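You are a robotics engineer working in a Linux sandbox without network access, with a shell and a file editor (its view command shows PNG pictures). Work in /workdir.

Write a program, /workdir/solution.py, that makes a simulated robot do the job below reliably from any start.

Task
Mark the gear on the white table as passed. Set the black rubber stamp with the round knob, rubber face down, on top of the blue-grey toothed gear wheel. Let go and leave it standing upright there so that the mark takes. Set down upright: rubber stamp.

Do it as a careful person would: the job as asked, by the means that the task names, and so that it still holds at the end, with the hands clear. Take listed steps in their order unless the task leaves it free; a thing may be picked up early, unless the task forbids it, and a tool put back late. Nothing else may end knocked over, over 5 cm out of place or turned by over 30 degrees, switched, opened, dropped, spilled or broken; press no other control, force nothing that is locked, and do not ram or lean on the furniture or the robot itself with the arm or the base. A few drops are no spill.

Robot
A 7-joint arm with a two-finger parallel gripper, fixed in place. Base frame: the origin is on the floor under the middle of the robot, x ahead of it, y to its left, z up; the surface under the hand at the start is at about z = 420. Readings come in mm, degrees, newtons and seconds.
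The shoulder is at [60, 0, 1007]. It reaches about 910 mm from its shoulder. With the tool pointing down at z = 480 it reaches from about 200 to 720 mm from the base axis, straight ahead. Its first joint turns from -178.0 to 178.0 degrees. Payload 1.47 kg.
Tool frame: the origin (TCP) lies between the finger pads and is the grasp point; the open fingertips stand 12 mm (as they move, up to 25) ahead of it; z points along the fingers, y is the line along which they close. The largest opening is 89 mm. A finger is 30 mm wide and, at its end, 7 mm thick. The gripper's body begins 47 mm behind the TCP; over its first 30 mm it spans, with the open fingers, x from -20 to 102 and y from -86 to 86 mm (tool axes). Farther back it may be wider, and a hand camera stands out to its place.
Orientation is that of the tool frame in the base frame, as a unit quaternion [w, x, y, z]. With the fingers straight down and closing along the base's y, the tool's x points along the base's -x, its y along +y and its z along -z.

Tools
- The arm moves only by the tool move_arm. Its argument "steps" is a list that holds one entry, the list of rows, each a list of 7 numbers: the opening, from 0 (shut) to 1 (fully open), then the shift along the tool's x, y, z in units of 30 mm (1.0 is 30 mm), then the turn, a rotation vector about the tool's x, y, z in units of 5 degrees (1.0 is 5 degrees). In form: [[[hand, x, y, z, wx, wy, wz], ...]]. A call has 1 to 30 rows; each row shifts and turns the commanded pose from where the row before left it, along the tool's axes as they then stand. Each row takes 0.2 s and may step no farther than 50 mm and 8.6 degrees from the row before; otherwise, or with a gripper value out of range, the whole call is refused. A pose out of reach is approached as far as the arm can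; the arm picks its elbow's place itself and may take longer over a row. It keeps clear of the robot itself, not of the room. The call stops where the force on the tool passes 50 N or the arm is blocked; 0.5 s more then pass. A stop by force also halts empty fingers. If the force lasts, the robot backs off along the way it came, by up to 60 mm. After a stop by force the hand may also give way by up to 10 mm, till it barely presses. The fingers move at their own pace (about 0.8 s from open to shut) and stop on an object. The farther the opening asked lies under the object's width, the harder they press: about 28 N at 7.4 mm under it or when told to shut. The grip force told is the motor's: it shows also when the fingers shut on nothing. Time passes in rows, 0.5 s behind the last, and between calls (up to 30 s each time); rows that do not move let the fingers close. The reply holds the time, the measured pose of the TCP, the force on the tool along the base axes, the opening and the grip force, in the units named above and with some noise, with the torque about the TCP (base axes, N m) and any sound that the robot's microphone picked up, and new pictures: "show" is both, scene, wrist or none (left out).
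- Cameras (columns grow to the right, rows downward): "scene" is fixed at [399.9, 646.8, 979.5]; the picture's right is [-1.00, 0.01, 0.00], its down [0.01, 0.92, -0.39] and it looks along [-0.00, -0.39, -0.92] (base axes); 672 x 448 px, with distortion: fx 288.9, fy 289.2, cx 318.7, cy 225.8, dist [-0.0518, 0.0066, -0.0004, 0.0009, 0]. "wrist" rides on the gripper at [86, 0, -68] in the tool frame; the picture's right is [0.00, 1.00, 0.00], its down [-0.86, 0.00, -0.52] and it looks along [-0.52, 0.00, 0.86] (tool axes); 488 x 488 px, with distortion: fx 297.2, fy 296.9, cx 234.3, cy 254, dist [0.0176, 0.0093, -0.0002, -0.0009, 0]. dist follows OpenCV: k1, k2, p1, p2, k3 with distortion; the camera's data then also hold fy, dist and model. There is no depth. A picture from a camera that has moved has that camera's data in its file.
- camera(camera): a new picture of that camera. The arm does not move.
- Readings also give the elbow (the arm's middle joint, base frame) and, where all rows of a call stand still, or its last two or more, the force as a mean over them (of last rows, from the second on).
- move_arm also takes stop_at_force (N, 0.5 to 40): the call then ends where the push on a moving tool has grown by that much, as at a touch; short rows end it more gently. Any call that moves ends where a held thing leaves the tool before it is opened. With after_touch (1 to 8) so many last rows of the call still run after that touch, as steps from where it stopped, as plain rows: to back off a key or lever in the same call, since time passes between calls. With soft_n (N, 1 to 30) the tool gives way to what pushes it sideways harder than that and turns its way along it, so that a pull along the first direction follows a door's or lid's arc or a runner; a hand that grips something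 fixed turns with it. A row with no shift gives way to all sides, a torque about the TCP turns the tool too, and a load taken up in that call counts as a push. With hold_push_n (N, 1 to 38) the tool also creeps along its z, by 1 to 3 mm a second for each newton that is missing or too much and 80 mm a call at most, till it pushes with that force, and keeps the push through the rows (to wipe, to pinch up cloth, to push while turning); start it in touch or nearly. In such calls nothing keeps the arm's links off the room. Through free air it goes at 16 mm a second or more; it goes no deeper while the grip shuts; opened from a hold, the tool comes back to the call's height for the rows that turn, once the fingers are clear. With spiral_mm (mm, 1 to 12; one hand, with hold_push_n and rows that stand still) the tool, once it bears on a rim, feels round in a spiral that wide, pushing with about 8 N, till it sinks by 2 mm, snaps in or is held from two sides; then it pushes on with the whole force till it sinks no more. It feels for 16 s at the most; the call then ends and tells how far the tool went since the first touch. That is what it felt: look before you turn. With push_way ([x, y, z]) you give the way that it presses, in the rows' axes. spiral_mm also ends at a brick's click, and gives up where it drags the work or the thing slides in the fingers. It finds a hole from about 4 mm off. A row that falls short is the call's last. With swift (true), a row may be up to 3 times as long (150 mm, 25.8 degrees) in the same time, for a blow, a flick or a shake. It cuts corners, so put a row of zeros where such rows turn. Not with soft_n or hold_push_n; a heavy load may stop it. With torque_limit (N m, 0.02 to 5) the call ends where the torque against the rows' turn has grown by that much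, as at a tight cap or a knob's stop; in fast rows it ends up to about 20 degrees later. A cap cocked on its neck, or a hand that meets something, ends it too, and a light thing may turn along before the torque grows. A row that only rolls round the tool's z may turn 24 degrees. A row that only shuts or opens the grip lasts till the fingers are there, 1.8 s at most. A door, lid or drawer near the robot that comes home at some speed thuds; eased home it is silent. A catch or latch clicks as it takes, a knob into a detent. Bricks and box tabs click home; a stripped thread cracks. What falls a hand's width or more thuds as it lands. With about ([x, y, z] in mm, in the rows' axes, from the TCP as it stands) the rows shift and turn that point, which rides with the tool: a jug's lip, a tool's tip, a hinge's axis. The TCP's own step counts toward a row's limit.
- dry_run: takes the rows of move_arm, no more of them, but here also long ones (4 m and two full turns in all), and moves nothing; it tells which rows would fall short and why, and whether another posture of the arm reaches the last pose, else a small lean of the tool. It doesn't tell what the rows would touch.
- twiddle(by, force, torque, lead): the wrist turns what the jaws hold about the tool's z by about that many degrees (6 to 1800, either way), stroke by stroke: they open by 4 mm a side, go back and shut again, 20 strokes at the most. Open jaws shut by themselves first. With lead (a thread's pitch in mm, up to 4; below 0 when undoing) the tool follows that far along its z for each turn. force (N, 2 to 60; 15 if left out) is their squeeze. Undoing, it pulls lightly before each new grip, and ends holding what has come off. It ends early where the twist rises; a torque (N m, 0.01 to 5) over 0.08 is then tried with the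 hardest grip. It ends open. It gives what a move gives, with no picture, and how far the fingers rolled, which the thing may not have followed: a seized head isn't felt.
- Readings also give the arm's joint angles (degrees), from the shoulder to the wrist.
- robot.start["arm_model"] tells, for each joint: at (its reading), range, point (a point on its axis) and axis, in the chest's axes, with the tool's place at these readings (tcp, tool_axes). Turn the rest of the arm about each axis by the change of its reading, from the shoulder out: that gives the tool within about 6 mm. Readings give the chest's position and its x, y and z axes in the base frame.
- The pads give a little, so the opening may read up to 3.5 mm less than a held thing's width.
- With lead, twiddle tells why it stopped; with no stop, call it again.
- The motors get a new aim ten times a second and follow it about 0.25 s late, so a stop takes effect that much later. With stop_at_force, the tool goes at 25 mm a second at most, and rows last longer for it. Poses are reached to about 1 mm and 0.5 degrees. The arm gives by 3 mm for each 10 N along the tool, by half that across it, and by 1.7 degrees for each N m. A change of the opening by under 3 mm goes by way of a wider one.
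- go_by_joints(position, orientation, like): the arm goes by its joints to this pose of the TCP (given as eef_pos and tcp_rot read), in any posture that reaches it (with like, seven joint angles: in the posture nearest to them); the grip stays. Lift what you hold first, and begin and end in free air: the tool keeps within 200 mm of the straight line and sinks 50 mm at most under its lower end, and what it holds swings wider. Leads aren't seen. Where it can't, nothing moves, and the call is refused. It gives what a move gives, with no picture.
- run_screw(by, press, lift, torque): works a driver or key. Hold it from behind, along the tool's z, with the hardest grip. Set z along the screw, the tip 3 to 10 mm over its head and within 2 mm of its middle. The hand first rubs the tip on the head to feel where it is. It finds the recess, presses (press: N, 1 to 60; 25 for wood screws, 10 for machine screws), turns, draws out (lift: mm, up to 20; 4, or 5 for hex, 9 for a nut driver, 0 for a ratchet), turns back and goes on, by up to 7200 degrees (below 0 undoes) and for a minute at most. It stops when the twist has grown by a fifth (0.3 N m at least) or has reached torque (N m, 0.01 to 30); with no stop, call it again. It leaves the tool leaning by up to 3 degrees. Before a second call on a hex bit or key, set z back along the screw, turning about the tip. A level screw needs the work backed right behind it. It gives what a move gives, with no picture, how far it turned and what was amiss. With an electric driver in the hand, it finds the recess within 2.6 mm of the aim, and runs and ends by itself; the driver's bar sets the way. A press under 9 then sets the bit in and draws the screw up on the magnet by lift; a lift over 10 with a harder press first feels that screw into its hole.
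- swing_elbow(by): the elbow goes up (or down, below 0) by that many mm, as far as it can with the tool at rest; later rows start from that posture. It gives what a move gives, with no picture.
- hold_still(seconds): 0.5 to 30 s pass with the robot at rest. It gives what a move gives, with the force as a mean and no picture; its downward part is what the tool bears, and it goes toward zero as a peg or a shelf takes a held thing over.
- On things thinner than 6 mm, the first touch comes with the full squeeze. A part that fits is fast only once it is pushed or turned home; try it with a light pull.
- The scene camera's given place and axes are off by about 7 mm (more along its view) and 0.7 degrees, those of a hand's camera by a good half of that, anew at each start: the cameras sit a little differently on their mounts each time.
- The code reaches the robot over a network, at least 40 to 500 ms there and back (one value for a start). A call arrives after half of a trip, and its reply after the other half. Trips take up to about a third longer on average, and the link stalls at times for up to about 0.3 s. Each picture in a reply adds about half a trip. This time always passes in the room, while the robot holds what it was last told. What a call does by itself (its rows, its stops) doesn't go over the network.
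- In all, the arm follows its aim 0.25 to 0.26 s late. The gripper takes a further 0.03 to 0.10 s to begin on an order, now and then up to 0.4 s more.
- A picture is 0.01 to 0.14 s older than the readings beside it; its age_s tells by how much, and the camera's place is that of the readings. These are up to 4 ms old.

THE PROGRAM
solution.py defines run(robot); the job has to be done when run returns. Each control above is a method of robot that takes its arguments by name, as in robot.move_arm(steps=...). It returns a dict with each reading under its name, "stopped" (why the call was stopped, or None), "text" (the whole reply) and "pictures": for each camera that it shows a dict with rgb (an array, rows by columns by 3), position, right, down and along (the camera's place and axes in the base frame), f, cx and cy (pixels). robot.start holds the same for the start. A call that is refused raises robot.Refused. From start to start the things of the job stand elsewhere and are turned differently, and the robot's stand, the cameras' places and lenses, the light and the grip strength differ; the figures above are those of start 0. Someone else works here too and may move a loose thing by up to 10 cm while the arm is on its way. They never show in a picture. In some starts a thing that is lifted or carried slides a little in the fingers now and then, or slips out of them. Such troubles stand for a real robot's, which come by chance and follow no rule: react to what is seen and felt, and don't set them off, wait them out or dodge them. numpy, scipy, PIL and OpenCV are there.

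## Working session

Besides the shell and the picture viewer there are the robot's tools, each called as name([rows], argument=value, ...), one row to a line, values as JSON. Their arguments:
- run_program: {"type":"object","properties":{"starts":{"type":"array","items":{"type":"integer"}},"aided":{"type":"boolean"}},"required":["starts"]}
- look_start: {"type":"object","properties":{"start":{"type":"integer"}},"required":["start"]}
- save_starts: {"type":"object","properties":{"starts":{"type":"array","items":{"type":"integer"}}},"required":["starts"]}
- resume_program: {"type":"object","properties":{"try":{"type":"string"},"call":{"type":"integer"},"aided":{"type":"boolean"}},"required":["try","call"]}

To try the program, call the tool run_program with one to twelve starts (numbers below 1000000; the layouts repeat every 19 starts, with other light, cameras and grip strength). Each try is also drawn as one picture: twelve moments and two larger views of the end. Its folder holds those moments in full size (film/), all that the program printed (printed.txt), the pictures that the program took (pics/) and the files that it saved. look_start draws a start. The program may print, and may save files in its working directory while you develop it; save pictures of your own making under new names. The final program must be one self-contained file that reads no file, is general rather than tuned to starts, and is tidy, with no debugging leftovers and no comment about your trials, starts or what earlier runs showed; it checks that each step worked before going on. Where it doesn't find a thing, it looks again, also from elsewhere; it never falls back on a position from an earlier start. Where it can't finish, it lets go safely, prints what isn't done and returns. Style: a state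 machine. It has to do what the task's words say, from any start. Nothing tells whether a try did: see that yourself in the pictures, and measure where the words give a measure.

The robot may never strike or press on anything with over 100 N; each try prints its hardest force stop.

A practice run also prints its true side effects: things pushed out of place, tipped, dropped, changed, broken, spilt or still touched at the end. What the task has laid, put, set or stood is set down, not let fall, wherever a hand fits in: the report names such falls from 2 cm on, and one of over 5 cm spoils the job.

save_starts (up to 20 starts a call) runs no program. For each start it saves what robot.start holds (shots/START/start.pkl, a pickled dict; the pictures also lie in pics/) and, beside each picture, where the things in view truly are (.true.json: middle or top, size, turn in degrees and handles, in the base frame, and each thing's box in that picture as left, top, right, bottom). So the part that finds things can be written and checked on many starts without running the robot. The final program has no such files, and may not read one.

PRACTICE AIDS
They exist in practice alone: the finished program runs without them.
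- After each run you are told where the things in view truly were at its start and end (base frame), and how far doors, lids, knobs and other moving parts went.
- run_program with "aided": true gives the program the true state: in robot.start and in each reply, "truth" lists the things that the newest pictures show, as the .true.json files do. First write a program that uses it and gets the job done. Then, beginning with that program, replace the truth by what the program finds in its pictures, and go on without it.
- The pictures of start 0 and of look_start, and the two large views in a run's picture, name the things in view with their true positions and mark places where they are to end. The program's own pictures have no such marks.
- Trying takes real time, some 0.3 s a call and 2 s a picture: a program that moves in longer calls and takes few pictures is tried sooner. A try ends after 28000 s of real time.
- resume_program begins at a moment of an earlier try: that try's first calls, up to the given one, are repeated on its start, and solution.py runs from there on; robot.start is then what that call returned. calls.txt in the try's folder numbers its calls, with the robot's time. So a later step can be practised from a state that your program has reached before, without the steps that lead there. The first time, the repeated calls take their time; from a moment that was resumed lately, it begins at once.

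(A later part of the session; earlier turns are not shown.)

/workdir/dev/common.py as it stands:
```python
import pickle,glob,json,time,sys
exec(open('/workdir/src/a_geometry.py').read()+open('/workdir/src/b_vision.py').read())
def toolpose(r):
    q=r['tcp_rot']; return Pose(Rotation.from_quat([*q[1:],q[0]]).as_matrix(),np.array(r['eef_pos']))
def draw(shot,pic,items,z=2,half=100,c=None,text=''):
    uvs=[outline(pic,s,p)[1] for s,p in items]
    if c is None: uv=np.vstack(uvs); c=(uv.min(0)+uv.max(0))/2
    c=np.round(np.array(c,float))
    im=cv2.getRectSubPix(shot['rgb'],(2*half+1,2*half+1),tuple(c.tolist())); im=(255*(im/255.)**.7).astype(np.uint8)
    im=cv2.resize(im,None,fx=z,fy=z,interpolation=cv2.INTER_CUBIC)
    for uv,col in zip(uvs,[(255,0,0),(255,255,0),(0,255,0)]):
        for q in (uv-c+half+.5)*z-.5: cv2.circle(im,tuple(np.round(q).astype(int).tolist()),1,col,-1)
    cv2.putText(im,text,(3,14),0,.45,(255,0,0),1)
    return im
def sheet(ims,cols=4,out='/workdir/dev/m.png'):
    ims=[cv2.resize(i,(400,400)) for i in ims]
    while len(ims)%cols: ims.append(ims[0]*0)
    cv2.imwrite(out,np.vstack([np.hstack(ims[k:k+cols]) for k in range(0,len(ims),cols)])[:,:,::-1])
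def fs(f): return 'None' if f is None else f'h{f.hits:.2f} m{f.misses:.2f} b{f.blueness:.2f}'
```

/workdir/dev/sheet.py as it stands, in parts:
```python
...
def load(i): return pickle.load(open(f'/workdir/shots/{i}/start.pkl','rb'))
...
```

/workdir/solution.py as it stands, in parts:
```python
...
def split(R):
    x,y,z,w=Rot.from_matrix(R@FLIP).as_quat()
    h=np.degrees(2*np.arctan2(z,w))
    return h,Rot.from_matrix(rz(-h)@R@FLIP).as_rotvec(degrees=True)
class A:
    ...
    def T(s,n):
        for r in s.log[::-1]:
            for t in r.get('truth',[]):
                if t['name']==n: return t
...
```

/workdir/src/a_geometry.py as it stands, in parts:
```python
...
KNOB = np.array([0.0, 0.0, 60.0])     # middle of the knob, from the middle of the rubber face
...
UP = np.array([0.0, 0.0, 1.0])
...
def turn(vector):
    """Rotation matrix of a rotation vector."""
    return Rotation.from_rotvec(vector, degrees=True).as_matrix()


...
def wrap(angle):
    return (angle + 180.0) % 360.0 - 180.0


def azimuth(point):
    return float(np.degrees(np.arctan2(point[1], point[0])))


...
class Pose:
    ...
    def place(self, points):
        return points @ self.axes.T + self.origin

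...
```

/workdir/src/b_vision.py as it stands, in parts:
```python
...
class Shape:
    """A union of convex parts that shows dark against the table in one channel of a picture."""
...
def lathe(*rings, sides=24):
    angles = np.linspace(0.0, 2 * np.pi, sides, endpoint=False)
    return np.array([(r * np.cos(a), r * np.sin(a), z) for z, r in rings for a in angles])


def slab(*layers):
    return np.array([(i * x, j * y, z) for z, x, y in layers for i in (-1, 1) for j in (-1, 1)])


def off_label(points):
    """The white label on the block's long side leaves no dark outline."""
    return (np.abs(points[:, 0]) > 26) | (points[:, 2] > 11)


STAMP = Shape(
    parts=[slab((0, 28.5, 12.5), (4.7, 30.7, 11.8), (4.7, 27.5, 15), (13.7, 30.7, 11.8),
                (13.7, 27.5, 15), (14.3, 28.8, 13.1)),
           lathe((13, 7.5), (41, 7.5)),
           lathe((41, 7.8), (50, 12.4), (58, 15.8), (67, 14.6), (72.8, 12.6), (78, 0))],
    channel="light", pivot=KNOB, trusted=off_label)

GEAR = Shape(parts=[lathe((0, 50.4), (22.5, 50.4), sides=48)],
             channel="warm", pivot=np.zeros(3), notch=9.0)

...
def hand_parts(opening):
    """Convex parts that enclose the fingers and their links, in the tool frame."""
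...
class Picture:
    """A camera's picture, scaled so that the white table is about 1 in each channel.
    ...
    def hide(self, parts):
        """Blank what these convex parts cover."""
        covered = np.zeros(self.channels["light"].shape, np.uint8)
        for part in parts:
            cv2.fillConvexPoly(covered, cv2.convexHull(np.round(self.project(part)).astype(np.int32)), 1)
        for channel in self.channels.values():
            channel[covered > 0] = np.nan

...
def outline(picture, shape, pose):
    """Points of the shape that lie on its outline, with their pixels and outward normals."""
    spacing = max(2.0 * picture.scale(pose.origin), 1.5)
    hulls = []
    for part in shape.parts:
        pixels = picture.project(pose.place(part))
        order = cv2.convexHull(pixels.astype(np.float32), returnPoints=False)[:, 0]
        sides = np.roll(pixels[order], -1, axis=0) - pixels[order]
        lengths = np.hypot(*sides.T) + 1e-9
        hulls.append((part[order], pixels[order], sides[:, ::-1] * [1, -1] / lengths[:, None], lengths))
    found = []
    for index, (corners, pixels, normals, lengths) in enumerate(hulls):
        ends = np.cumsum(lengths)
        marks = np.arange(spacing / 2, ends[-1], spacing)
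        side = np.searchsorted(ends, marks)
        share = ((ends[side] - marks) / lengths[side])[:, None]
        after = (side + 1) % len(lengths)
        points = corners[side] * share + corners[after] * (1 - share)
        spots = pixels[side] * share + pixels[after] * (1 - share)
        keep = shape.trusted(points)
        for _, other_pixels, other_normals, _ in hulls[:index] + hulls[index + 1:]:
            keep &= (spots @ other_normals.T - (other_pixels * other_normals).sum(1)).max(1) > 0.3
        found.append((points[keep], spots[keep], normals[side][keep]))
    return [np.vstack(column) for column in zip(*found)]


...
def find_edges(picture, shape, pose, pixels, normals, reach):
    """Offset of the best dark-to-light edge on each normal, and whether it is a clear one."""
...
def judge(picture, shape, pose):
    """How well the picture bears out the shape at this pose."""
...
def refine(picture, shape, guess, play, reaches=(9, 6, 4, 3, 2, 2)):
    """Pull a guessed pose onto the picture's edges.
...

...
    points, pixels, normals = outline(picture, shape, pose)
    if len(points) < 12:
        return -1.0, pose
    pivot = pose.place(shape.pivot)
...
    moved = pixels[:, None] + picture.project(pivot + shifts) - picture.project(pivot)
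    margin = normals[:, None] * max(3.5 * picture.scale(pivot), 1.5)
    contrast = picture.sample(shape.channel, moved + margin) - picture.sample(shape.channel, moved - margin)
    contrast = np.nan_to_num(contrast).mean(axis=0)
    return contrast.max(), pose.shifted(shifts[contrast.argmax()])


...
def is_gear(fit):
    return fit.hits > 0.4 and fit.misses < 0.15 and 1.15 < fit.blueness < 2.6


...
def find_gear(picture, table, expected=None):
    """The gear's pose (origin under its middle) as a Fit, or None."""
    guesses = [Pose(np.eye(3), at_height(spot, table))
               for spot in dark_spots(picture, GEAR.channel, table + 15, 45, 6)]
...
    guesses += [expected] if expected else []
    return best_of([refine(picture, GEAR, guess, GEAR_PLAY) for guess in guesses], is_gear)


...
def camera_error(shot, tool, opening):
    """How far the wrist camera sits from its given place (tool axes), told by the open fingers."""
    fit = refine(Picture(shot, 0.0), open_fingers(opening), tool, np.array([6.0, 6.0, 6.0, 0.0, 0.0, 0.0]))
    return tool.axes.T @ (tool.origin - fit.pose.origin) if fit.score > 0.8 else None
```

View /workdir/dev/m.png

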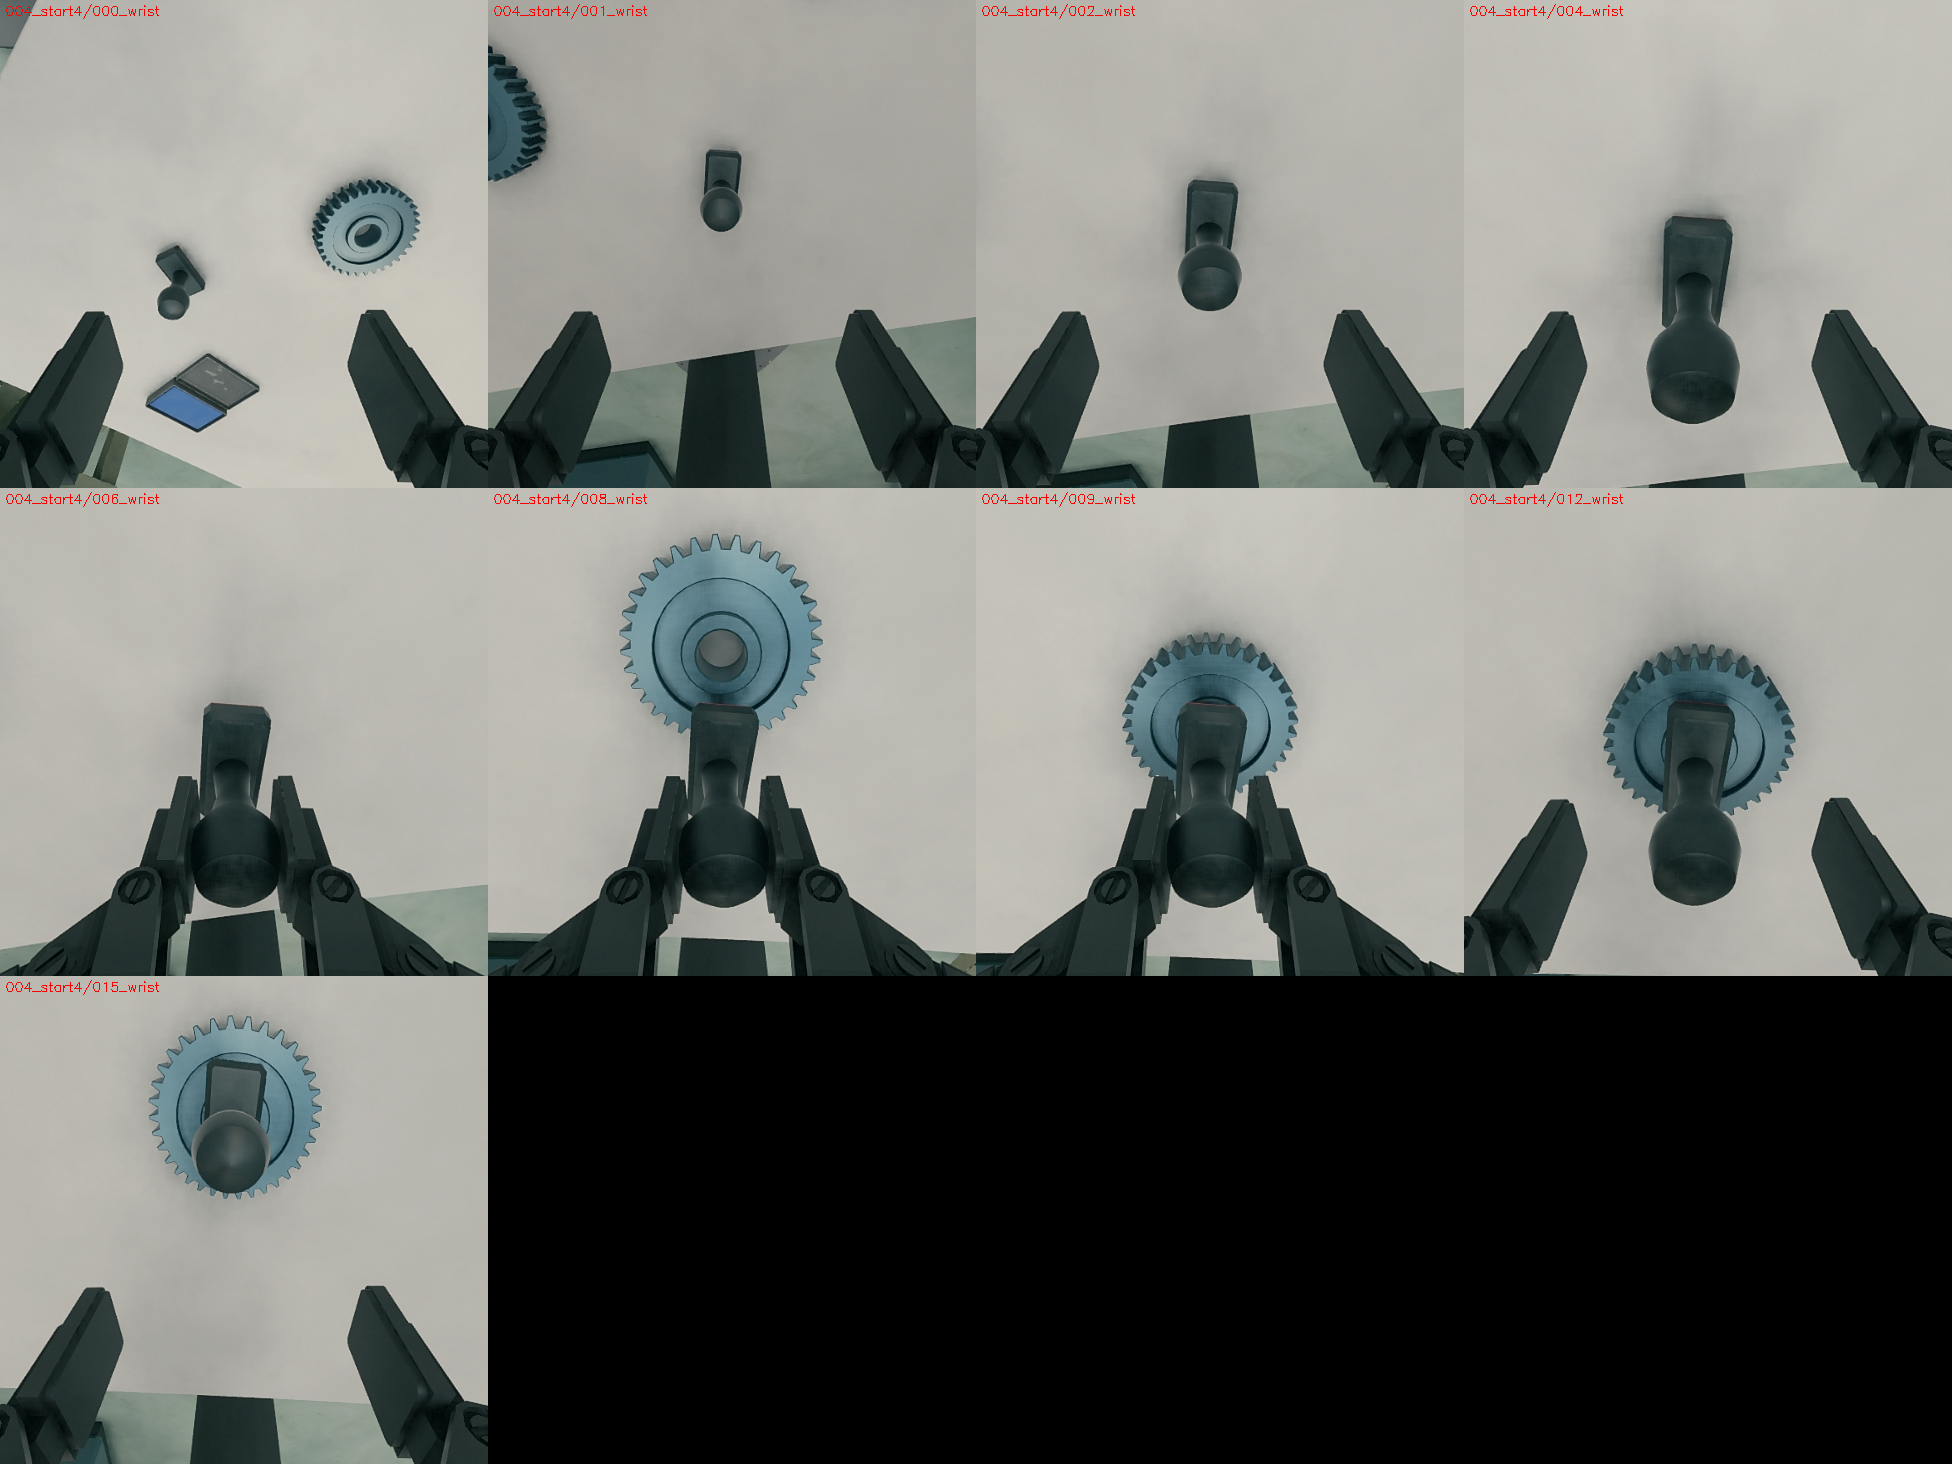

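```bash
cd /workdir && python - <<'E'
import re
s=open('src/b_vision.py').read()
s=s.replace("lathe((0, 49.7), (22.5, 49.7), sides=48)","lathe((0, 50.4), (22.5, 50.4), sides=48)")
s=s.replace("1.15 < fit.blueness < 3.2","1.15 < fit.blueness < 2.6")
s=s.replace('''def rough_match(picture, shape, pose):
    """The contrast across a guessed outline after the best small shift, and the shifted pose."""''','''def rough_match(picture, shape, pose, span=10):
    """The contrast across a guessed outline after the best shift within span, and the shifted pose."""''')
s=s.replace('''    shifts = np.array([(x, y, 0.0) for x in range(-10, 11, 5) for y in range(-10, 11, 5)])''','''    line = range(-span, span + 1, 5)
    shifts = np.array([(x, y, 0.0) for x in line for y in line])''')
s=s.replace('''    guesses = [rough_match(picture, GEAR, guess)[1] for guess in guesses]
''','''    guesses = [rough_match(picture, GEAR, guess, span=25)[1] for guess in guesses]
''')
open('src/b_vision.py','w').write(s)
E
time python dev/t_close.py 2>&1 | tail -80
```

```text
runs/003_start0/log.pkl [ 3.6  0.4 -3.6] [ 2.7  1.3 -3.1] [0.34 0.35 0.3 ] 9 9
runs/003_start1/log.pkl [-0.1  1.4 -3.1] [-0.   0.6 -2.9] [0.26 0.33 0.17] 9 9
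runs/003_start16/log.pkl [-3.1 -2.6  1. ] [-3.  -2.5  0.7] [0.39 0.27 0.32] 8 9
runs/003_start5/log.pkl [-0.2  4.9 -3.5] [-0.4  2.7 -2.7] [0.76 0.47 0.14] 9 9
runs/004_start0/log.pkl [ 3.9  1.5 -3.6] [ 3.5  0.8 -2.8] [0.44 0.17 0.28] 9 9
runs/004_start10/log.pkl [-0.3  0.3  4.1] [-0.5  0.4  3.8] [0.09 0.09 0.23] 5 5
runs/004_start11/log.pkl [-1.1  5.   1. ] [-0.7  4.8  1. ] [0.2  0.23 0.05] 5 5
runs/004_start12/log.pkl [0.1 3.  4.1] [-0.1  2.8  3.3] [0.11 0.19 0.21] 5 5
runs/004_start16/log.pkl [-2.5 -2.3  1. ] [-2.3 -2.3  0.6] [0.18 0.11 0.31] 5 5
runs/004_start2/log.pkl [2.4 5.5 0.7] [2.4 4.9 0.7] [0.09 0.23 0.15] 5 5
runs/004_start3/log.pkl [ 0.4 -6.7  2. ] [ 0.5 -5.9  1.9] [0.1  0.15 0.09] 5 5
runs/004_start4/log.pkl [-0.2 -0.6  0.5] [-0.5 -0.7  0.7] [0.13 0.14 0.16] 5 5
runs/004_start6/log.pkl [1.4 0.1 1.6] [1.2 0.2 1.5] [0.07 0.2  0.12] 5 5
runs/004_start7/log.pkl [ 4.6  4.6 -0.5] [ 4.2  4.5 -0.8] [0.13 0.08 0.14] 5 5
runs/004_start8/log.pkl [-2.6  2.5  6.4] [-2.6  2.1  6.3] [0.24 0.16 0.26] 9 9
runs/004_start9/log.pkl [0.1 1.4 4.3] [-0.1  1.3  4.5] [0.06 0.06 0.16] 5 5
('g', 'gear') 12
[[-1.41 -1.41 -2.24  0.91  0.    1.66]
 [-0.88  0.15 -0.25  1.    0.    1.77]
 [ 0.94  1.91  2.14  1.    0.01  2.18]]
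('s', 'stamp') 36
[[-2.19 -1.66 -1.01  0.33  0.1   0.84  0.    1.27]
 [-0.23 -0.16  0.32  1.01  0.27  1.    0.    1.36]
 [ 2.07  1.31  1.5   3.03  0.85  1.    0.01  1.5 ]]
('s', 'at') 18
[[-0.89 -1.03 -0.98  0.09  0.08  0.69  0.    1.43]
 [ 0.44  0.1  -0.18  0.65  0.36  1.    0.    1.52]
 [ 1.16  1.51  0.84  2.05  1.02  1.    0.01  1.58]]
('s', 'lift') 18
[[-2.43 -1.21 -8.16  0.12  0.17  0.28  0.    1.37]
 [ 0.26  0.11 -0.28  0.96  0.87  0.47  0.01  1.55]
 [ 3.81  1.75  1.03  6.66  5.07  0.79  0.05  1.68]]
('g', 'over') 15
[[-2.35 -0.68 -1.64  0.58  0.    1.5 ]
 [-0.5  -0.24 -0.68  0.7   0.01  1.69]
 [ 2.46  0.78  0.13  0.85  0.02  1.86]]
('s', 'open') 16
[[-2.76 -0.57 -3.88  0.08  0.    0.    0.    0.  ]
 [ 0.58  0.01 -0.42  1.41  0.78  0.82  0.01  1.55]
 [ 2.99  1.37  0.05 12.23 12.74  1.    0.09  1.63]]
('g', 'open') 15
[[-2.33 -0.56 -1.89  0.8   0.    1.61]
 [-0.53 -0.22 -0.73  0.85  0.    1.74]
 [ 1.56  1.13 -0.62  1.    0.    1.92]]
('s', 'carry') 14
[[-1.6  -0.63 -0.86  0.08  0.11  0.13  0.    1.42]
 [ 0.25  0.04 -0.22  0.84  0.54  0.44  0.01  1.57]
 [ 1.92  1.05  1.07  1.96  2.15  0.57  0.06  1.69]]
('g', 'carry') 14
[[-1.84 -1.42 -1.89  0.78  0.    1.45]
 [-0.04 -0.35 -0.88  0.86  0.    1.59]
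 [ 2.44  2.21 -0.42  0.95  0.01  1.74]]
('s', 'over') 14
[[-1.26 -0.67 -3.39  0.24  0.05  0.25  0.    1.44]
 [ 0.33  0.12 -0.16  1.    0.67  0.47  0.02  1.55]
 [ 6.43  1.5   0.62 11.83  6.86  0.52  0.11  1.68]]
('g', 'lower') 2
[[-2.36 -0.09 -1.03  0.67  0.    1.73]
 [-1.66  0.55 -0.78  0.68  0.    1.74]
 [-0.97  1.18 -0.53  0.68  0.01  1.75]]
('s', 'up') 2
[[ 0.8  -0.67 -0.09  0.86  0.17  1.    0.    1.26]
 [ 1.52 -0.34  0.27  1.89  0.38  1.    0.    1.3 ]
 [ 2.24 -0.02  0.64  2.93  0.59  1.    0.    1.34]]
('s', 'check') 12
[[-1.29 -0.76 -5.65  0.21  0.25  0.71  0.01  1.25]
 [ 0.42  0.09 -0.87  0.82  0.68  0.87  0.03  1.33]
 [ 6.27  4.56  2.38  3.97  6.38  0.94  0.08  1.42]]
('g', 'check') 12
[[-1.32 -0.87 -1.53  0.95  0.    1.44]
 [ 0.08 -0.2  -0.59  1.    0.    1.57]
 [ 2.69  0.27 -0.06  1.    0.02  1.64]]
real	0m31.497s
user	0m30.730s
sys	0m0.543s
```

```bash
cd /workdir && cat > dev/t_hand.py <<'E'
exec(open('/workdir/dev/common.py').read())
np.set_printoptions(suppress=True,linewidth=200)
tags=sys.argv[1].split(',')
ims=[]
for f in sorted(glob.glob('runs/00[34]_*/log.pkl')):
    ce=None; done=False
    for r in pickle.load(open(f,'rb')):
        if 'wrist' not in r['pictures'] or r['tag']=='start': continue
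        shot=r['pictures']['wrist']; tl=toolpose(r); T={t['name']:t for t in r['truth']}
        if r['grip_width']>85 and ce is None: ce=camera_error(shot,tl,r['grip_width'])
        if ce is None or r['tag'] not in tags or r['grip_width']<20 or done: continue
        s=T.get('rubber stamp')
        if not s: continue
        done=True
        pic=Picture(shot,0,tl.axes@ce); pic.hide([tl.place(p) for p in hand_parts(r['grip_width'])])
        tp=Pose(turn(s['yaw']*UP),np.array(s['centre'])-[0,0,39])
        fit=refine(pic,STAMP,tp,[5,5,6,5,5,10])
        ims.append(draw(shot,pic,[(STAMP,fit.pose)],half=115,text=f[5:-8]+fs(fit)+' y%d'%wrap(s['yaw']-azimuth(s['centre']))))
sheet(ims,4)
E
python dev/t_hand.py over
```

```text
(no output)
```

View /workdir/dev/m.png

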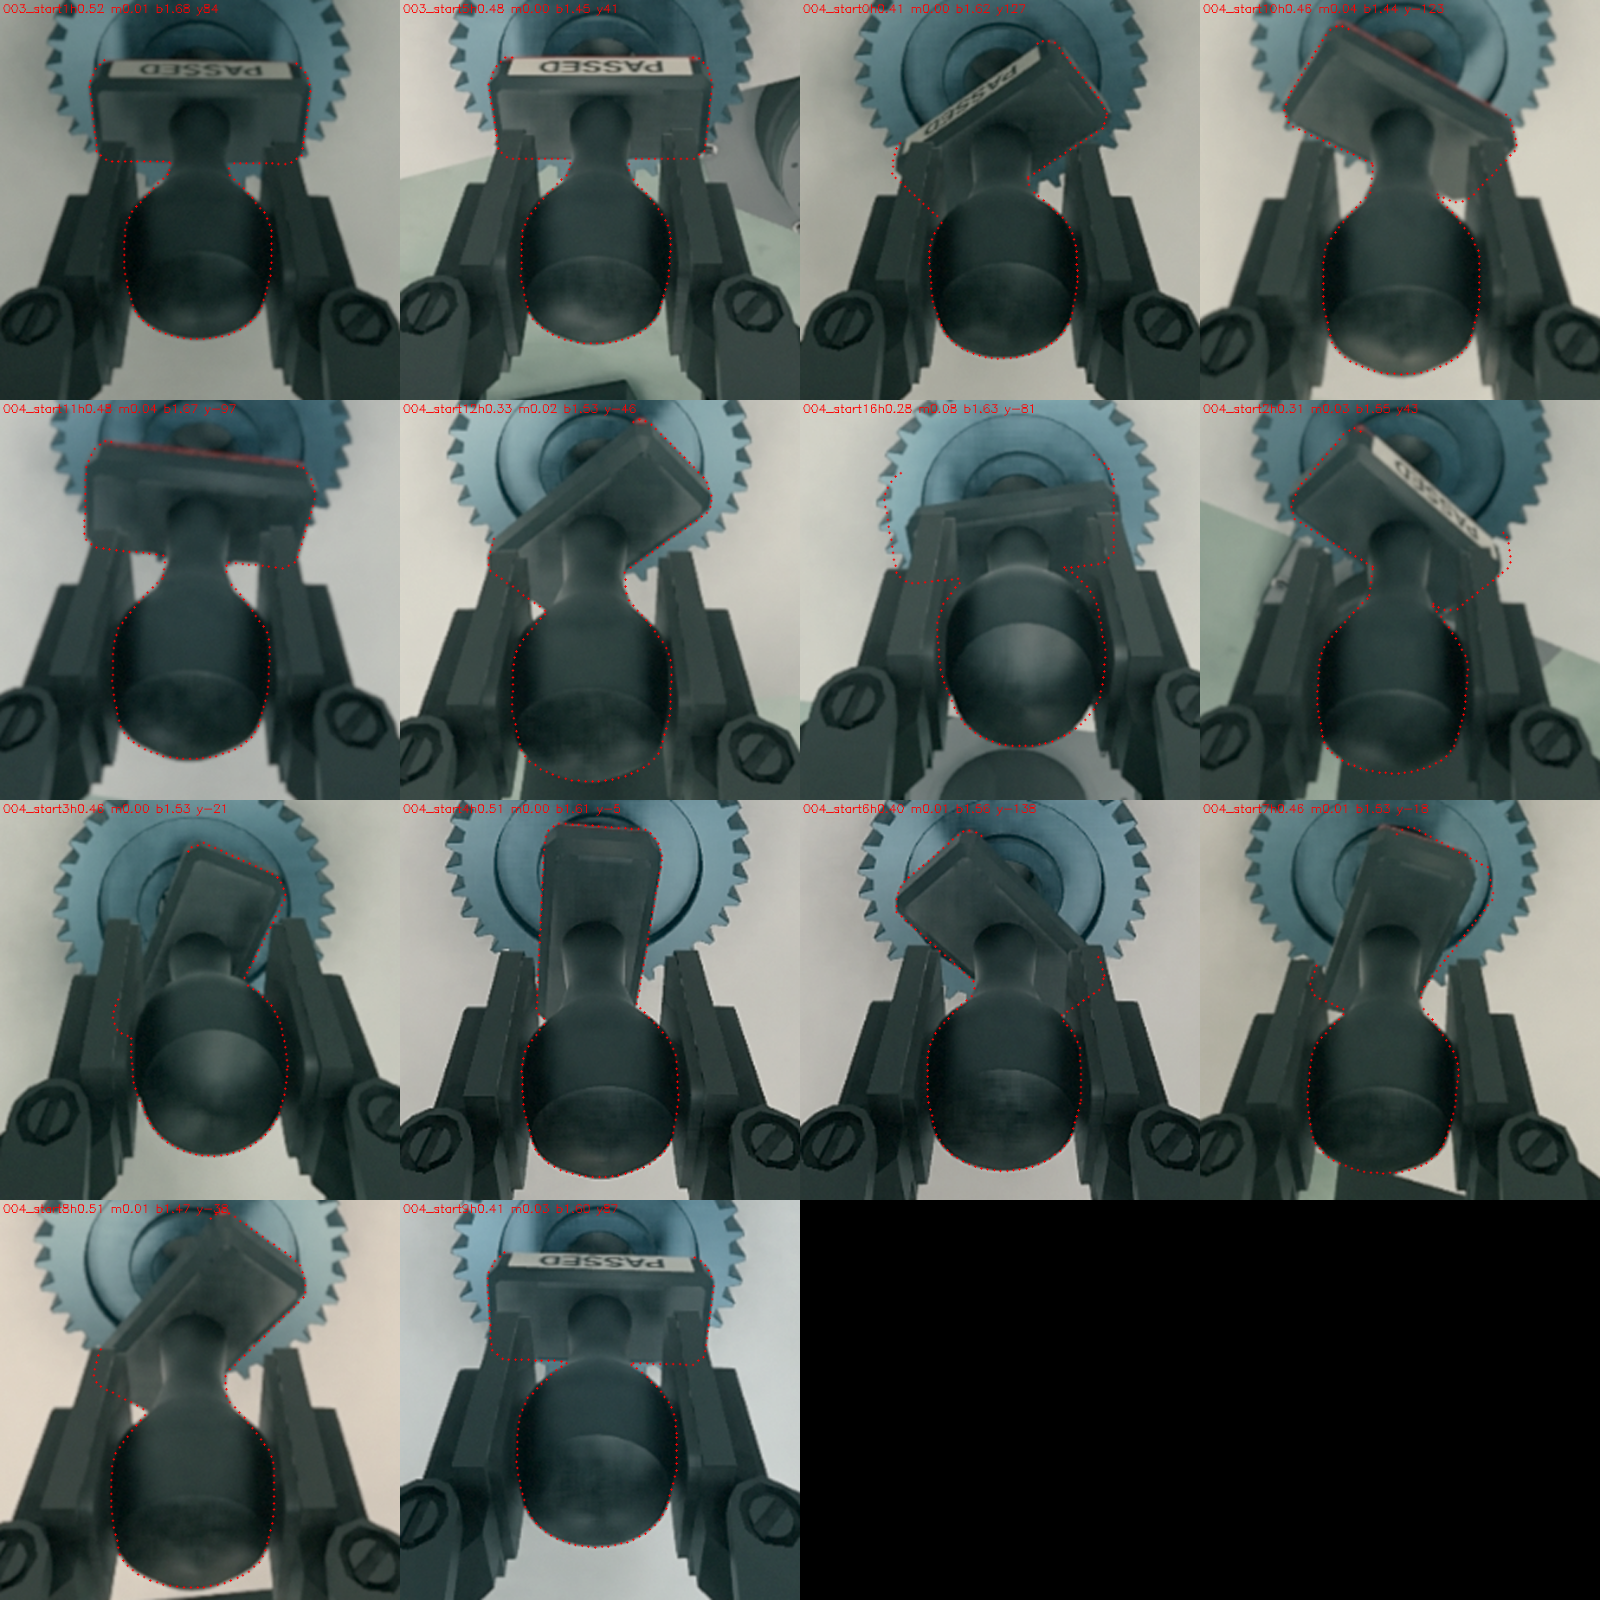

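```bash
cd /workdir && python - <<'E'
s=open('src/b_vision.py').read()
a=s.index("def slab(*layers):"); b=s.index("GEAR = Shape(")
s=s[:a]+'''def slab(*layers):
    return np.array([(i * x, j * y, z) for z, x, y in layers for i in (-1, 1) for j in (-1, 1)])


def stamp_parts():
    """The dark parts of the stamp: the white label on one long side is left out of the block."""
    block = slab((0, 28.5, 12.5), (4.7, 30.7, 11.8), (4.7, 27.5, 15), (13.7, 30.7, 11.8),
                 (13.7, 27.5, 15), (14.3, 28.8, 13.1))
    behind_label = np.minimum(block, [np.inf, 6.0, np.inf])
    above_label = np.maximum(block, [-np.inf, -np.inf, 12.6])
    beside_label = np.maximum(block, [25.0, -np.inf, -np.inf])
    neck = lathe((13, 7.5), (41, 7.5))
    knob = lathe((41, 7.8), (50, 12.4), (58, 15.8), (67, 14.6), (72.8, 12.6), (78, 0))
    return [behind_label, above_label, beside_label, beside_label * [-1, 1, 1], neck, knob]


STAMP = Shape(parts=stamp_parts(), channel="light", pivot=KNOB)
'''+s[b:]
s=s.replace('''        for _, other_pixels, other_normals, _ in hulls[:index] + hulls[index + 1:]:
            keep &= (spots @ other_normals.T - (other_pixels * other_normals).sum(1)).max(1) > 0.3
''','''        for other, (_, other_pixels, other_normals, _) in enumerate(hulls):
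            beyond = (spots @ other_normals.T - (other_pixels * other_normals).sum(1)).max(1)
            keep &= beyond > (0.1 if other < index else -0.1)
''')
open('src/b_vision.py','w').write(s)
E
cat > dev/t_hand.py <<'E'
exec(open('/workdir/dev/common.py').read())
np.set_printoptions(suppress=True,linewidth=200)
tags=sys.argv[1].split(',')
ims=[]
for f in sorted(glob.glob('runs/00[34]_*/log.pkl')):
    ce=None; done=False
    for r in pickle.load(open(f,'rb')):
        if 'wrist' not in r['pictures'] or r['tag']=='start': continue
        shot=r['pictures']['wrist']; tl=toolpose(r); T={t['name']:t for t in r['truth']}
        if r['grip_width']>85 and ce is None: ce=camera_error(shot,tl,r['grip_width'])
        if ce is None or r['tag'] not in tags or r['grip_width']<20 or done: continue
        s=T.get('rubber stamp')
        if not s: continue
        done=True
        pic=Picture(shot,0,tl.axes@ce); pic.hide([tl.place(p) for p in hand_parts(r['grip_width'])])
        fits=[refine(pic,STAMP,Pose(turn((s['yaw']+k)*UP),np.array(s['centre'])-[0,0,39]),[5,5,6,5,5,10],(3,2,2,2)) for k in(0,180)]
        print(f,[fs(x) for x in fits])
        fit=max(fits,key=lambda x:x.score)
        ims.append(draw(shot,pic,[(STAMP,fit.pose)],half=115,text=f[5:-8]+fs(fit)+' y%d'%wrap(s['yaw']-azimuth(s['centre']))))
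sheet(ims,4)
E
python dev/t_hand.py over
```

```text
runs/003_start1/log.pkl ['h0.47 m0.06 b1.67', 'h0.57 m0.04 b1.64']
runs/003_start5/log.pkl ['h0.45 m0.10 b1.46', 'h0.55 m0.03 b1.46']
runs/004_start0/log.pkl ['h0.45 m0.00 b1.62', 'h0.47 m0.01 b1.63']
runs/004_start10/log.pkl ['h0.39 m0.03 b1.44', 'h0.45 m0.03 b1.43']
runs/004_start11/log.pkl ['h0.40 m0.03 b1.66', 'h0.55 m0.03 b1.68']
runs/004_start12/log.pkl ['h0.30 m0.01 b1.53', 'h0.33 m0.01 b1.53']
runs/004_start16/log.pkl ['h0.25 m0.03 b1.63', 'h0.27 m0.07 b1.60']
runs/004_start2/log.pkl ['h0.25 m0.15 b1.55', 'h0.34 m0.01 b1.56']
runs/004_start3/log.pkl ['h0.44 m0.00 b1.54', 'h0.41 m0.00 b1.53']
runs/004_start4/log.pkl ['h0.52 m0.00 b1.61', 'h0.51 m0.00 b1.60']
runs/004_start6/log.pkl ['h0.32 m0.01 b1.55', 'h0.38 m0.01 b1.55']
runs/004_start7/log.pkl ['h0.49 m0.00 b1.56', 'h0.49 m0.00 b1.56']
runs/004_start8/log.pkl ['h0.43 m0.00 b1.46', 'h0.46 m0.00 b1.47']
runs/004_start9/log.pkl ['h0.36 m0.08 b1.60', 'h0.50 m0.04 b1.63']
```

View /workdir/dev/m.png

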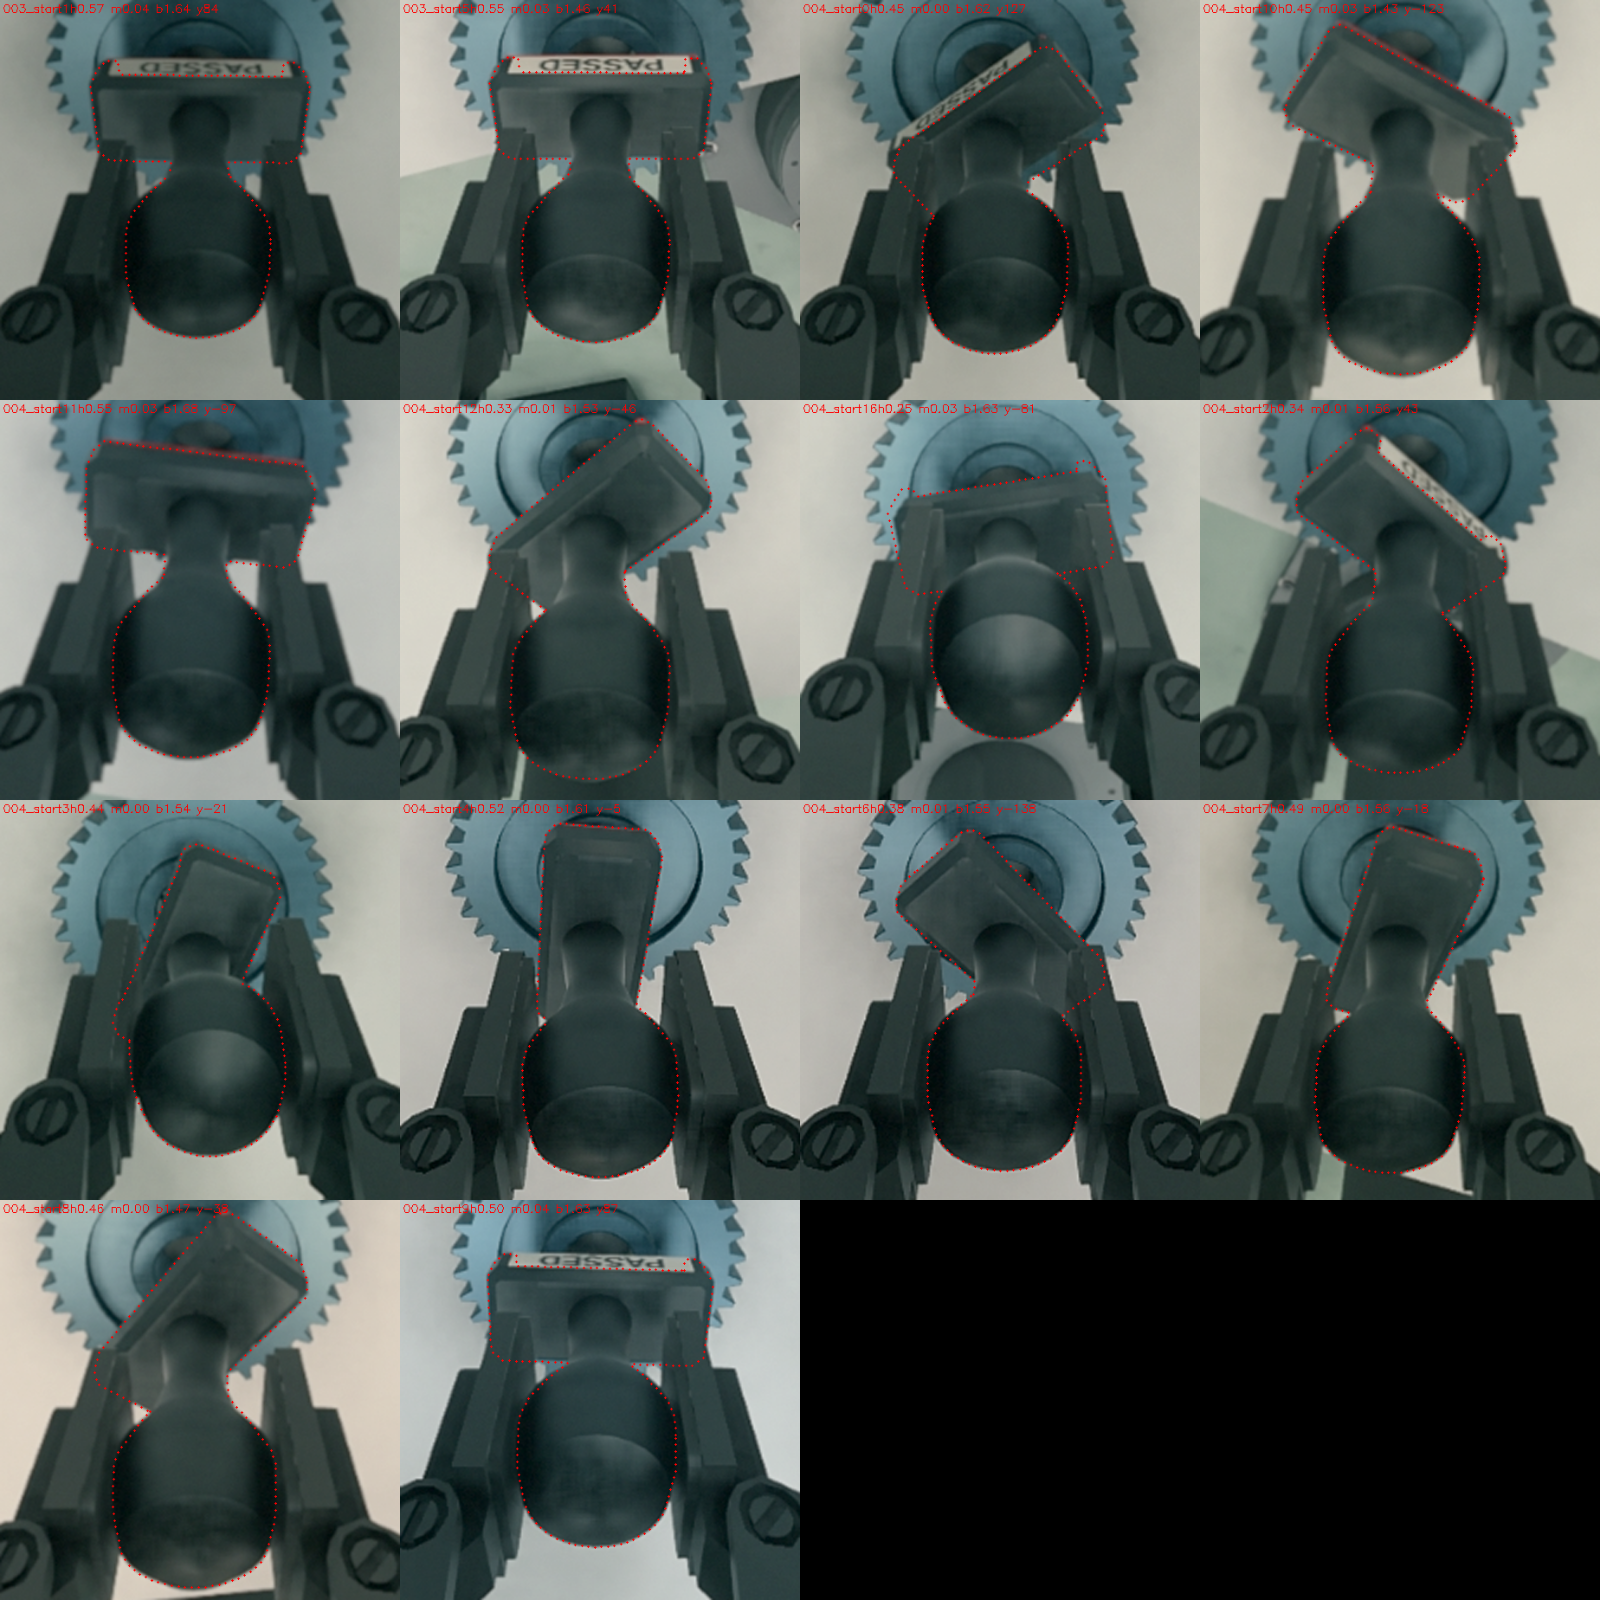

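```bash
cd /workdir && cut -c1-230 runs/004_start16/trace.txt; python - <<'E'
import pickle,glob,numpy as np
for f in sorted(glob.glob('runs/00[34]_*/log.pkl')):
    out=[]
    for r in pickle.load(open(f,'rb')):
        T={t['name']:t for t in r['truth']}; s=T.get('rubber stamp')
        if s and r['tag'] in('close','lift','carry','over','lower') : out.append((r['tag'],s['tilt'],round(s['centre'][2]-r['eef_pos'][2])))
    print(f[5:-8],out)
d=pickle.load(open('shots/0/start.pkl','rb'))
print([ (j['range']) for j in d['arm_model']['joints']] if 'joints' in d['arm_model'] else d['arm_model'])
for i in range(19):
    d=pickle.load(open(f'shots/{i}/start.pkl','rb')); p=d['eef_pos']; print(i,round(np.degrees(np.arctan2(p[1],p[0]))),round(np.hypot(p[0],p[1])),p[2],d['tcp_rot'],d['joint angles'][6])
E
```

```text
stamp 5.0 goal [713. 154. 620.] err [ 0.8 -0.4 -0.1] 0.2 w 88.6 0.0 q [17 64 -4 86 10 13 -6] ST (array([  -0.8,    0.4, -160.9]), 459.0, -75.0, 0) G [284.0, 366.0, 433.0] []
stamp 6.5 goal [713. 154. 534.] err [ 0.3 -0.2  0.3] 0.2 w 88.6 0.1 q [16 78 -3 74 10 11 -5] ST (array([ -0.3,   0.2, -75.3]), 459.0, -75.0, 0) G [284.0, 366.0, 433.0] []
at 7.8 goal [713. 154. 482.] err [ 1.5 -1.1  1.2] 0.2 w 88.6 0.1 q [16 89 -3 62  9 12 -4] ST (array([ -1.5,   1.1, -24.2]), 459.0, -75.0, 0) G [284.0, 366.0, 433.0] []
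close 9.5 goal [713. 154. 482.] err [ 1.3 -0.9  1.3] 0.2 w 31.0 27.9 q [16 89 -3 62  9 11 -4] ST (array([ -1.3,  -0.1, -24.3]), 459.0, -75.0, 0) G [284.0, 366.0, 433.0] ['mean force: [0.01, 0.03, 0.0]']
lift 10.9 goal [713. 154. 527.] err [-1.3  0.2 -0.3] 0.2 w 31.0 27.6 q [16 80 -3 73  9 10 -5] ST (array([ -0.7,  -0.2, -23.7]), 503.0, -75.0, 0) G [284.0, 366.0, 433.0] []
carry 20.9 goal [256. 330. 527.] err [0.3 0.4 0.9] 0.5 w 30.7 27.3 q [ 85  69 -25 135 -23 -41  47] ST (array([ -0.7,  -0.8, -23.9]), 504.0, -29.0, 1) G [284.0, 366.0, 433.0] []
over 22.2 goal [284. 366. 527.] err [-0.2  0.5  0.7] 0.4 w 30.7 27.5 q [ 80  68 -23 128 -28 -34  48] ST (array([ -0.8,  -0.5, -23.7]), 504.0, -29.0, 1) G [284.0, 366.0, 433.0] []
lower 25.3 goal [284. 366. 498.] err [-0.6  0.4 11.4] 0.4 w 30.7 28.3 q [ 80  71 -23 125 -27 -35  49] ST (array([ -0.4,  -1.4, -24.4]), 485.0, -29.0, 1) G [284.0, 366.0, 433.0] ["stopped in row 12: the force on the tool changed by
open 26.8 goal [283. 366. 509.] err [ 0.  -0.1 -0.6] 0.1 w 89.2 0.0 q [ 80  72 -23 125 -27 -35  49] ST (array([ -1.4,  -1.3, -23.8]), 485.0, -29.0, 0) G [284.0, 366.0, 433.0] ['mean force: [-0.14, -0.26, 0.06]']
clear 28.2 goal [283. 366. 560.] err [0.  1.4 0.4] 0.2 w 89.2 0.1 q [ 80  61 -24 132 -30 -32  48] ST (array([ -1.4,  -2.8, -75.4]), 485.0, -29.0, 0) G [284.0, 366.0, 433.0] []
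check 29.6 goal [253. 327. 560.] err [ 2.2 -1.6 -0.9] 0.1 w 89.2 0.0 q [ 86  63 -26 140 -25 -41  47] ST (array([ 27.1,  39.7, -74.1]), 485.0, -29.0, 0) G [284.0, 366.0, 433.0] []
003_start0 [('close', 0, -24), ('lift', 0, -24), ('carry', 0, -62), ('over', 0, -61)]
003_start1 [('close', 0, -26), ('lift', 0, -25), ('carry', 0, -26), ('over', 0, -26), ('lower', 0, -26)]
003_start16 [('close', 0, -43), ('lift', 0, -43), ('carry', 0, -63), ('over', 0, -64)]
003_start5 [('close', 0, -23), ('lift', 0, -23), ('carry', 0, -23), ('over', 0, -22), ('lower', 0, -23)]
004_start0 [('close', 0, -26), ('lift', 0, -26), ('carry', 0, -70), ('close', 0, -23), ('lift', 0, -22), ('carry', 1, -23), ('over', 1, -23), ('lower', 1, -23)]
004_start10 [('close', 0, -23), ('lift', 0, -24), ('carry', 0, -23), ('over', 0, -24), ('lower', 0, -23)]
004_start11 [('close', 0, -22), ('lift', 0, -22), ('carry', 0, -22), ('over', 0, -21), ('lower', 0, -22)]
004_start12 [('close', 0, -24), ('lift', 0, -24), ('carry', 0, -23), ('over', 0, -24), ('lower', 0, -24)]
004_start16 [('close', 0, -24), ('lift', 0, -24), ('carry', 1, -24), ('over', 1, -24), ('lower', 1, -24)]
004_start2 [('close', 0, -23), ('lift', 0, -23), ('carry', 0, -23), ('over', 0, -23), ('lower', 0, -24)]
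004_start3 [('close', 0, -24), ('lift', 0, -24), ('carry', 0, -24), ('over', 0, -24), ('lower', 0, -24)]
004_start4 [('close', 1, -22), ('lift', 2, -23), ('carry', 2, -23), ('over', 2, -23), ('lower', 2, -23)]
004_start6 [('close', 0, -24), ('lift', 0, -24), ('carry', 0, -24), ('over', 0, -24), ('lower', 0, -24)]
004_start7 [('close', 0, -23), ('lift', 1, -24), ('carry', 1, -23), ('over', 1, -24), ('lower', 1, -24)]
004_start8 [('close', 0, -22), ('lift', 6, -63), ('carry', 0, -67), ('close', 0, -23), ('lift', 0, -23), ('carry', 1, -23), ('over', 1, -24), ('lower', 1, -24)]
004_start9 [('close', 0, -23), ('lift', 0, -23), ('carry', 0, -23), ('over', 0, -23), ('lower', 0, -23)]
{'at': [29.95, 40.49, 4.41, 125.4, -11.54, 14.47, -135.5], 'range': [[-175.0, 175.0], [-116.0, 118.0], [-175.0, 175.0], [-3.0, 181.0], [-175.0, 175.0], [-95.0, 178.0], [-175.0, 175.0]], 'point': [[60.0, 0.0, 0.0], [60.0, 0.0, 0.0], [224.9, 95.0, 222.8], [257.3, 118.3, 188.8], [381.7, 218.8, -123.8], [381.7, 218.8, -123.8], [436.0, 272.0, -220.8]], 'axis': [[0.0, 0.0, 1.0], [-0.4992, 0.8665, 0.0], [0.5627, 0.3241, 0.7605], [-0.5484, 0.8347, 0.05], [0.1783, 0.1751, -0.9683], [-0.7007, 0.7134, 0.0], [0.0, 0.0, -1.0]], 'slides': [False, False, False, False, False, False, False], 'tcp': [436.0, 272.1, -370.6], 'tool_axes': [[-1.0, 0.0003, 0.0], [0.0003, 1.0, 0.0], [0.0, 0.0, -1.0]]}
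0 32 514 636.4 [0.0, 0.0, 1.0, 0.0] -135.5
1 -52 409 680.7 [0.0, 0.0, 1.0, 0.0] 96.2
2 45 391 634.4 [0.0, 0.0, 1.0, 0.0] -72.9
3 18 373 638.2 [0.0, 0.0, 1.0, 0.0] -93.7
4 45 495 641.9 [0.0, 0.0, 1.0, 0.0] -128.4
5 6 376 674.9 [0.0, 0.0, 1.0, 0.001] -127.6
6 25 396 689.1 [0.0, 0.0, 1.0, 0.0] -121.1
7 97 494 674.2 [0.0, 0.0, 1.0, 0.0] -71.9
8 -8 383 681.6 [0.0, 0.0, 1.0, 0.0] 127.4
9 75 436 680.8 [0.0, 0.0, 1.0, 0.0] -96.7
10 -2 442 701.0 [0.0, 0.0, 1.0, 0.0] 142.0
11 80 361 646.3 [0.0, 0.0, 1.0, 0.0] -40.6
12 -17 496 735.5 [0.0, 0.0, 1.0, 0.0] 138.2
13 40 521 734.5 [0.0, 0.0, 1.0, 0.0] -133.7
14 23 392 724.5 [0.0, 0.0, 1.0, 0.0] -138.8
15 91 483 661.8 [0.0, 0.0, 1.0, 0.0] -77.4
16 13 494 726.4 [0.0, 0.0, 1.0, 0.0] -137.6
17 43 383 668.2 [0.0, 0.0, 1.0, 0.0] -86.8
18 43 496 672.0 [0.0, 0.0, 1.0, 0.0] -130.6
```

```bash
cd /workdir && sed -i 's/\[-np.inf, -np.inf, 12.6\]/[-np.inf, -np.inf, 13.0]/; s/\[25.0, -np.inf, -np.inf\]/[26.3, -np.inf, -np.inf]/' src/b_vision.py && cat > dev/t_one.py <<'E'
exec(open('/workdir/dev/common.py').read())
ims=[]
for f,tag in [('runs/004_start16/log.pkl','over'),('runs/004_start16/log.pkl','lift'),('runs/004_start0/log.pkl','over'),('runs/003_start1/log.pkl','over')]:
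    ce=None
    for r in pickle.load(open(f,'rb')):
        if 'wrist' not in r['pictures'] or r['tag']=='start': continue
        shot=r['pictures']['wrist']; tl=toolpose(r); T={t['name']:t for t in r['truth']}
        if r['grip_width']>85 and ce is None: ce=camera_error(shot,tl,r['grip_width'])
        if r['tag']!=tag or r['grip_width']<20: continue
        s=T['rubber stamp']
        pic=Picture(shot,0,tl.axes@ce); pic.hide([tl.place(p) for p in hand_parts(r['grip_width'])])
        pose=Pose(turn((s['yaw']+180)*UP),np.array(s['centre'])-[0,0,39])
        pts,px,nm=outline(pic,STAMP,pose); off,cl=find_edges(pic,STAMP,pose,px,nm,6)
        z=4; c=np.round((px.min(0)+px.max(0))/2).astype(int)-110
        L=np.nan_to_num(pic.channels['light'],nan=0)[c[1]:c[1]+220,c[0]:c[0]+220]
        im=np.zeros((220,220),np.uint8); im[:L.shape[0],:L.shape[1]]=np.clip(L*255*1.2,0,255)
        im=cv2.cvtColor(cv2.resize(im,None,fx=z,fy=z),cv2.COLOR_GRAY2BGR)
        for p,n,o,k in zip(px,nm,off,cl):
            q=lambda v:tuple(np.round((v-c+.5)*z).astype(int).tolist())
            cv2.circle(im,q(p),2,(0,0,255),-1)
            if k: cv2.line(im,q(p),q(p+n*o),(0,255,0),1); cv2.circle(im,q(p+n*o),2,(0,255,0),-1)
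        ims.append(im); print(f,tag,fs(judge(pic,STAMP,pose)))
cv2.imwrite('dev/m.png',np.vstack([np.hstack(ims[:2]),np.hstack(ims[2:4])]))
E
python dev/t_one.py
```

```text
runs/004_start16/log.pkl over h0.23 m0.03 b1.62
runs/004_start16/log.pkl lift h0.43 m0.04 b1.64
runs/004_start0/log.pkl over h0.43 m0.01 b1.60
runs/003_start1/log.pkl over h0.60 m0.02 b1.60
```

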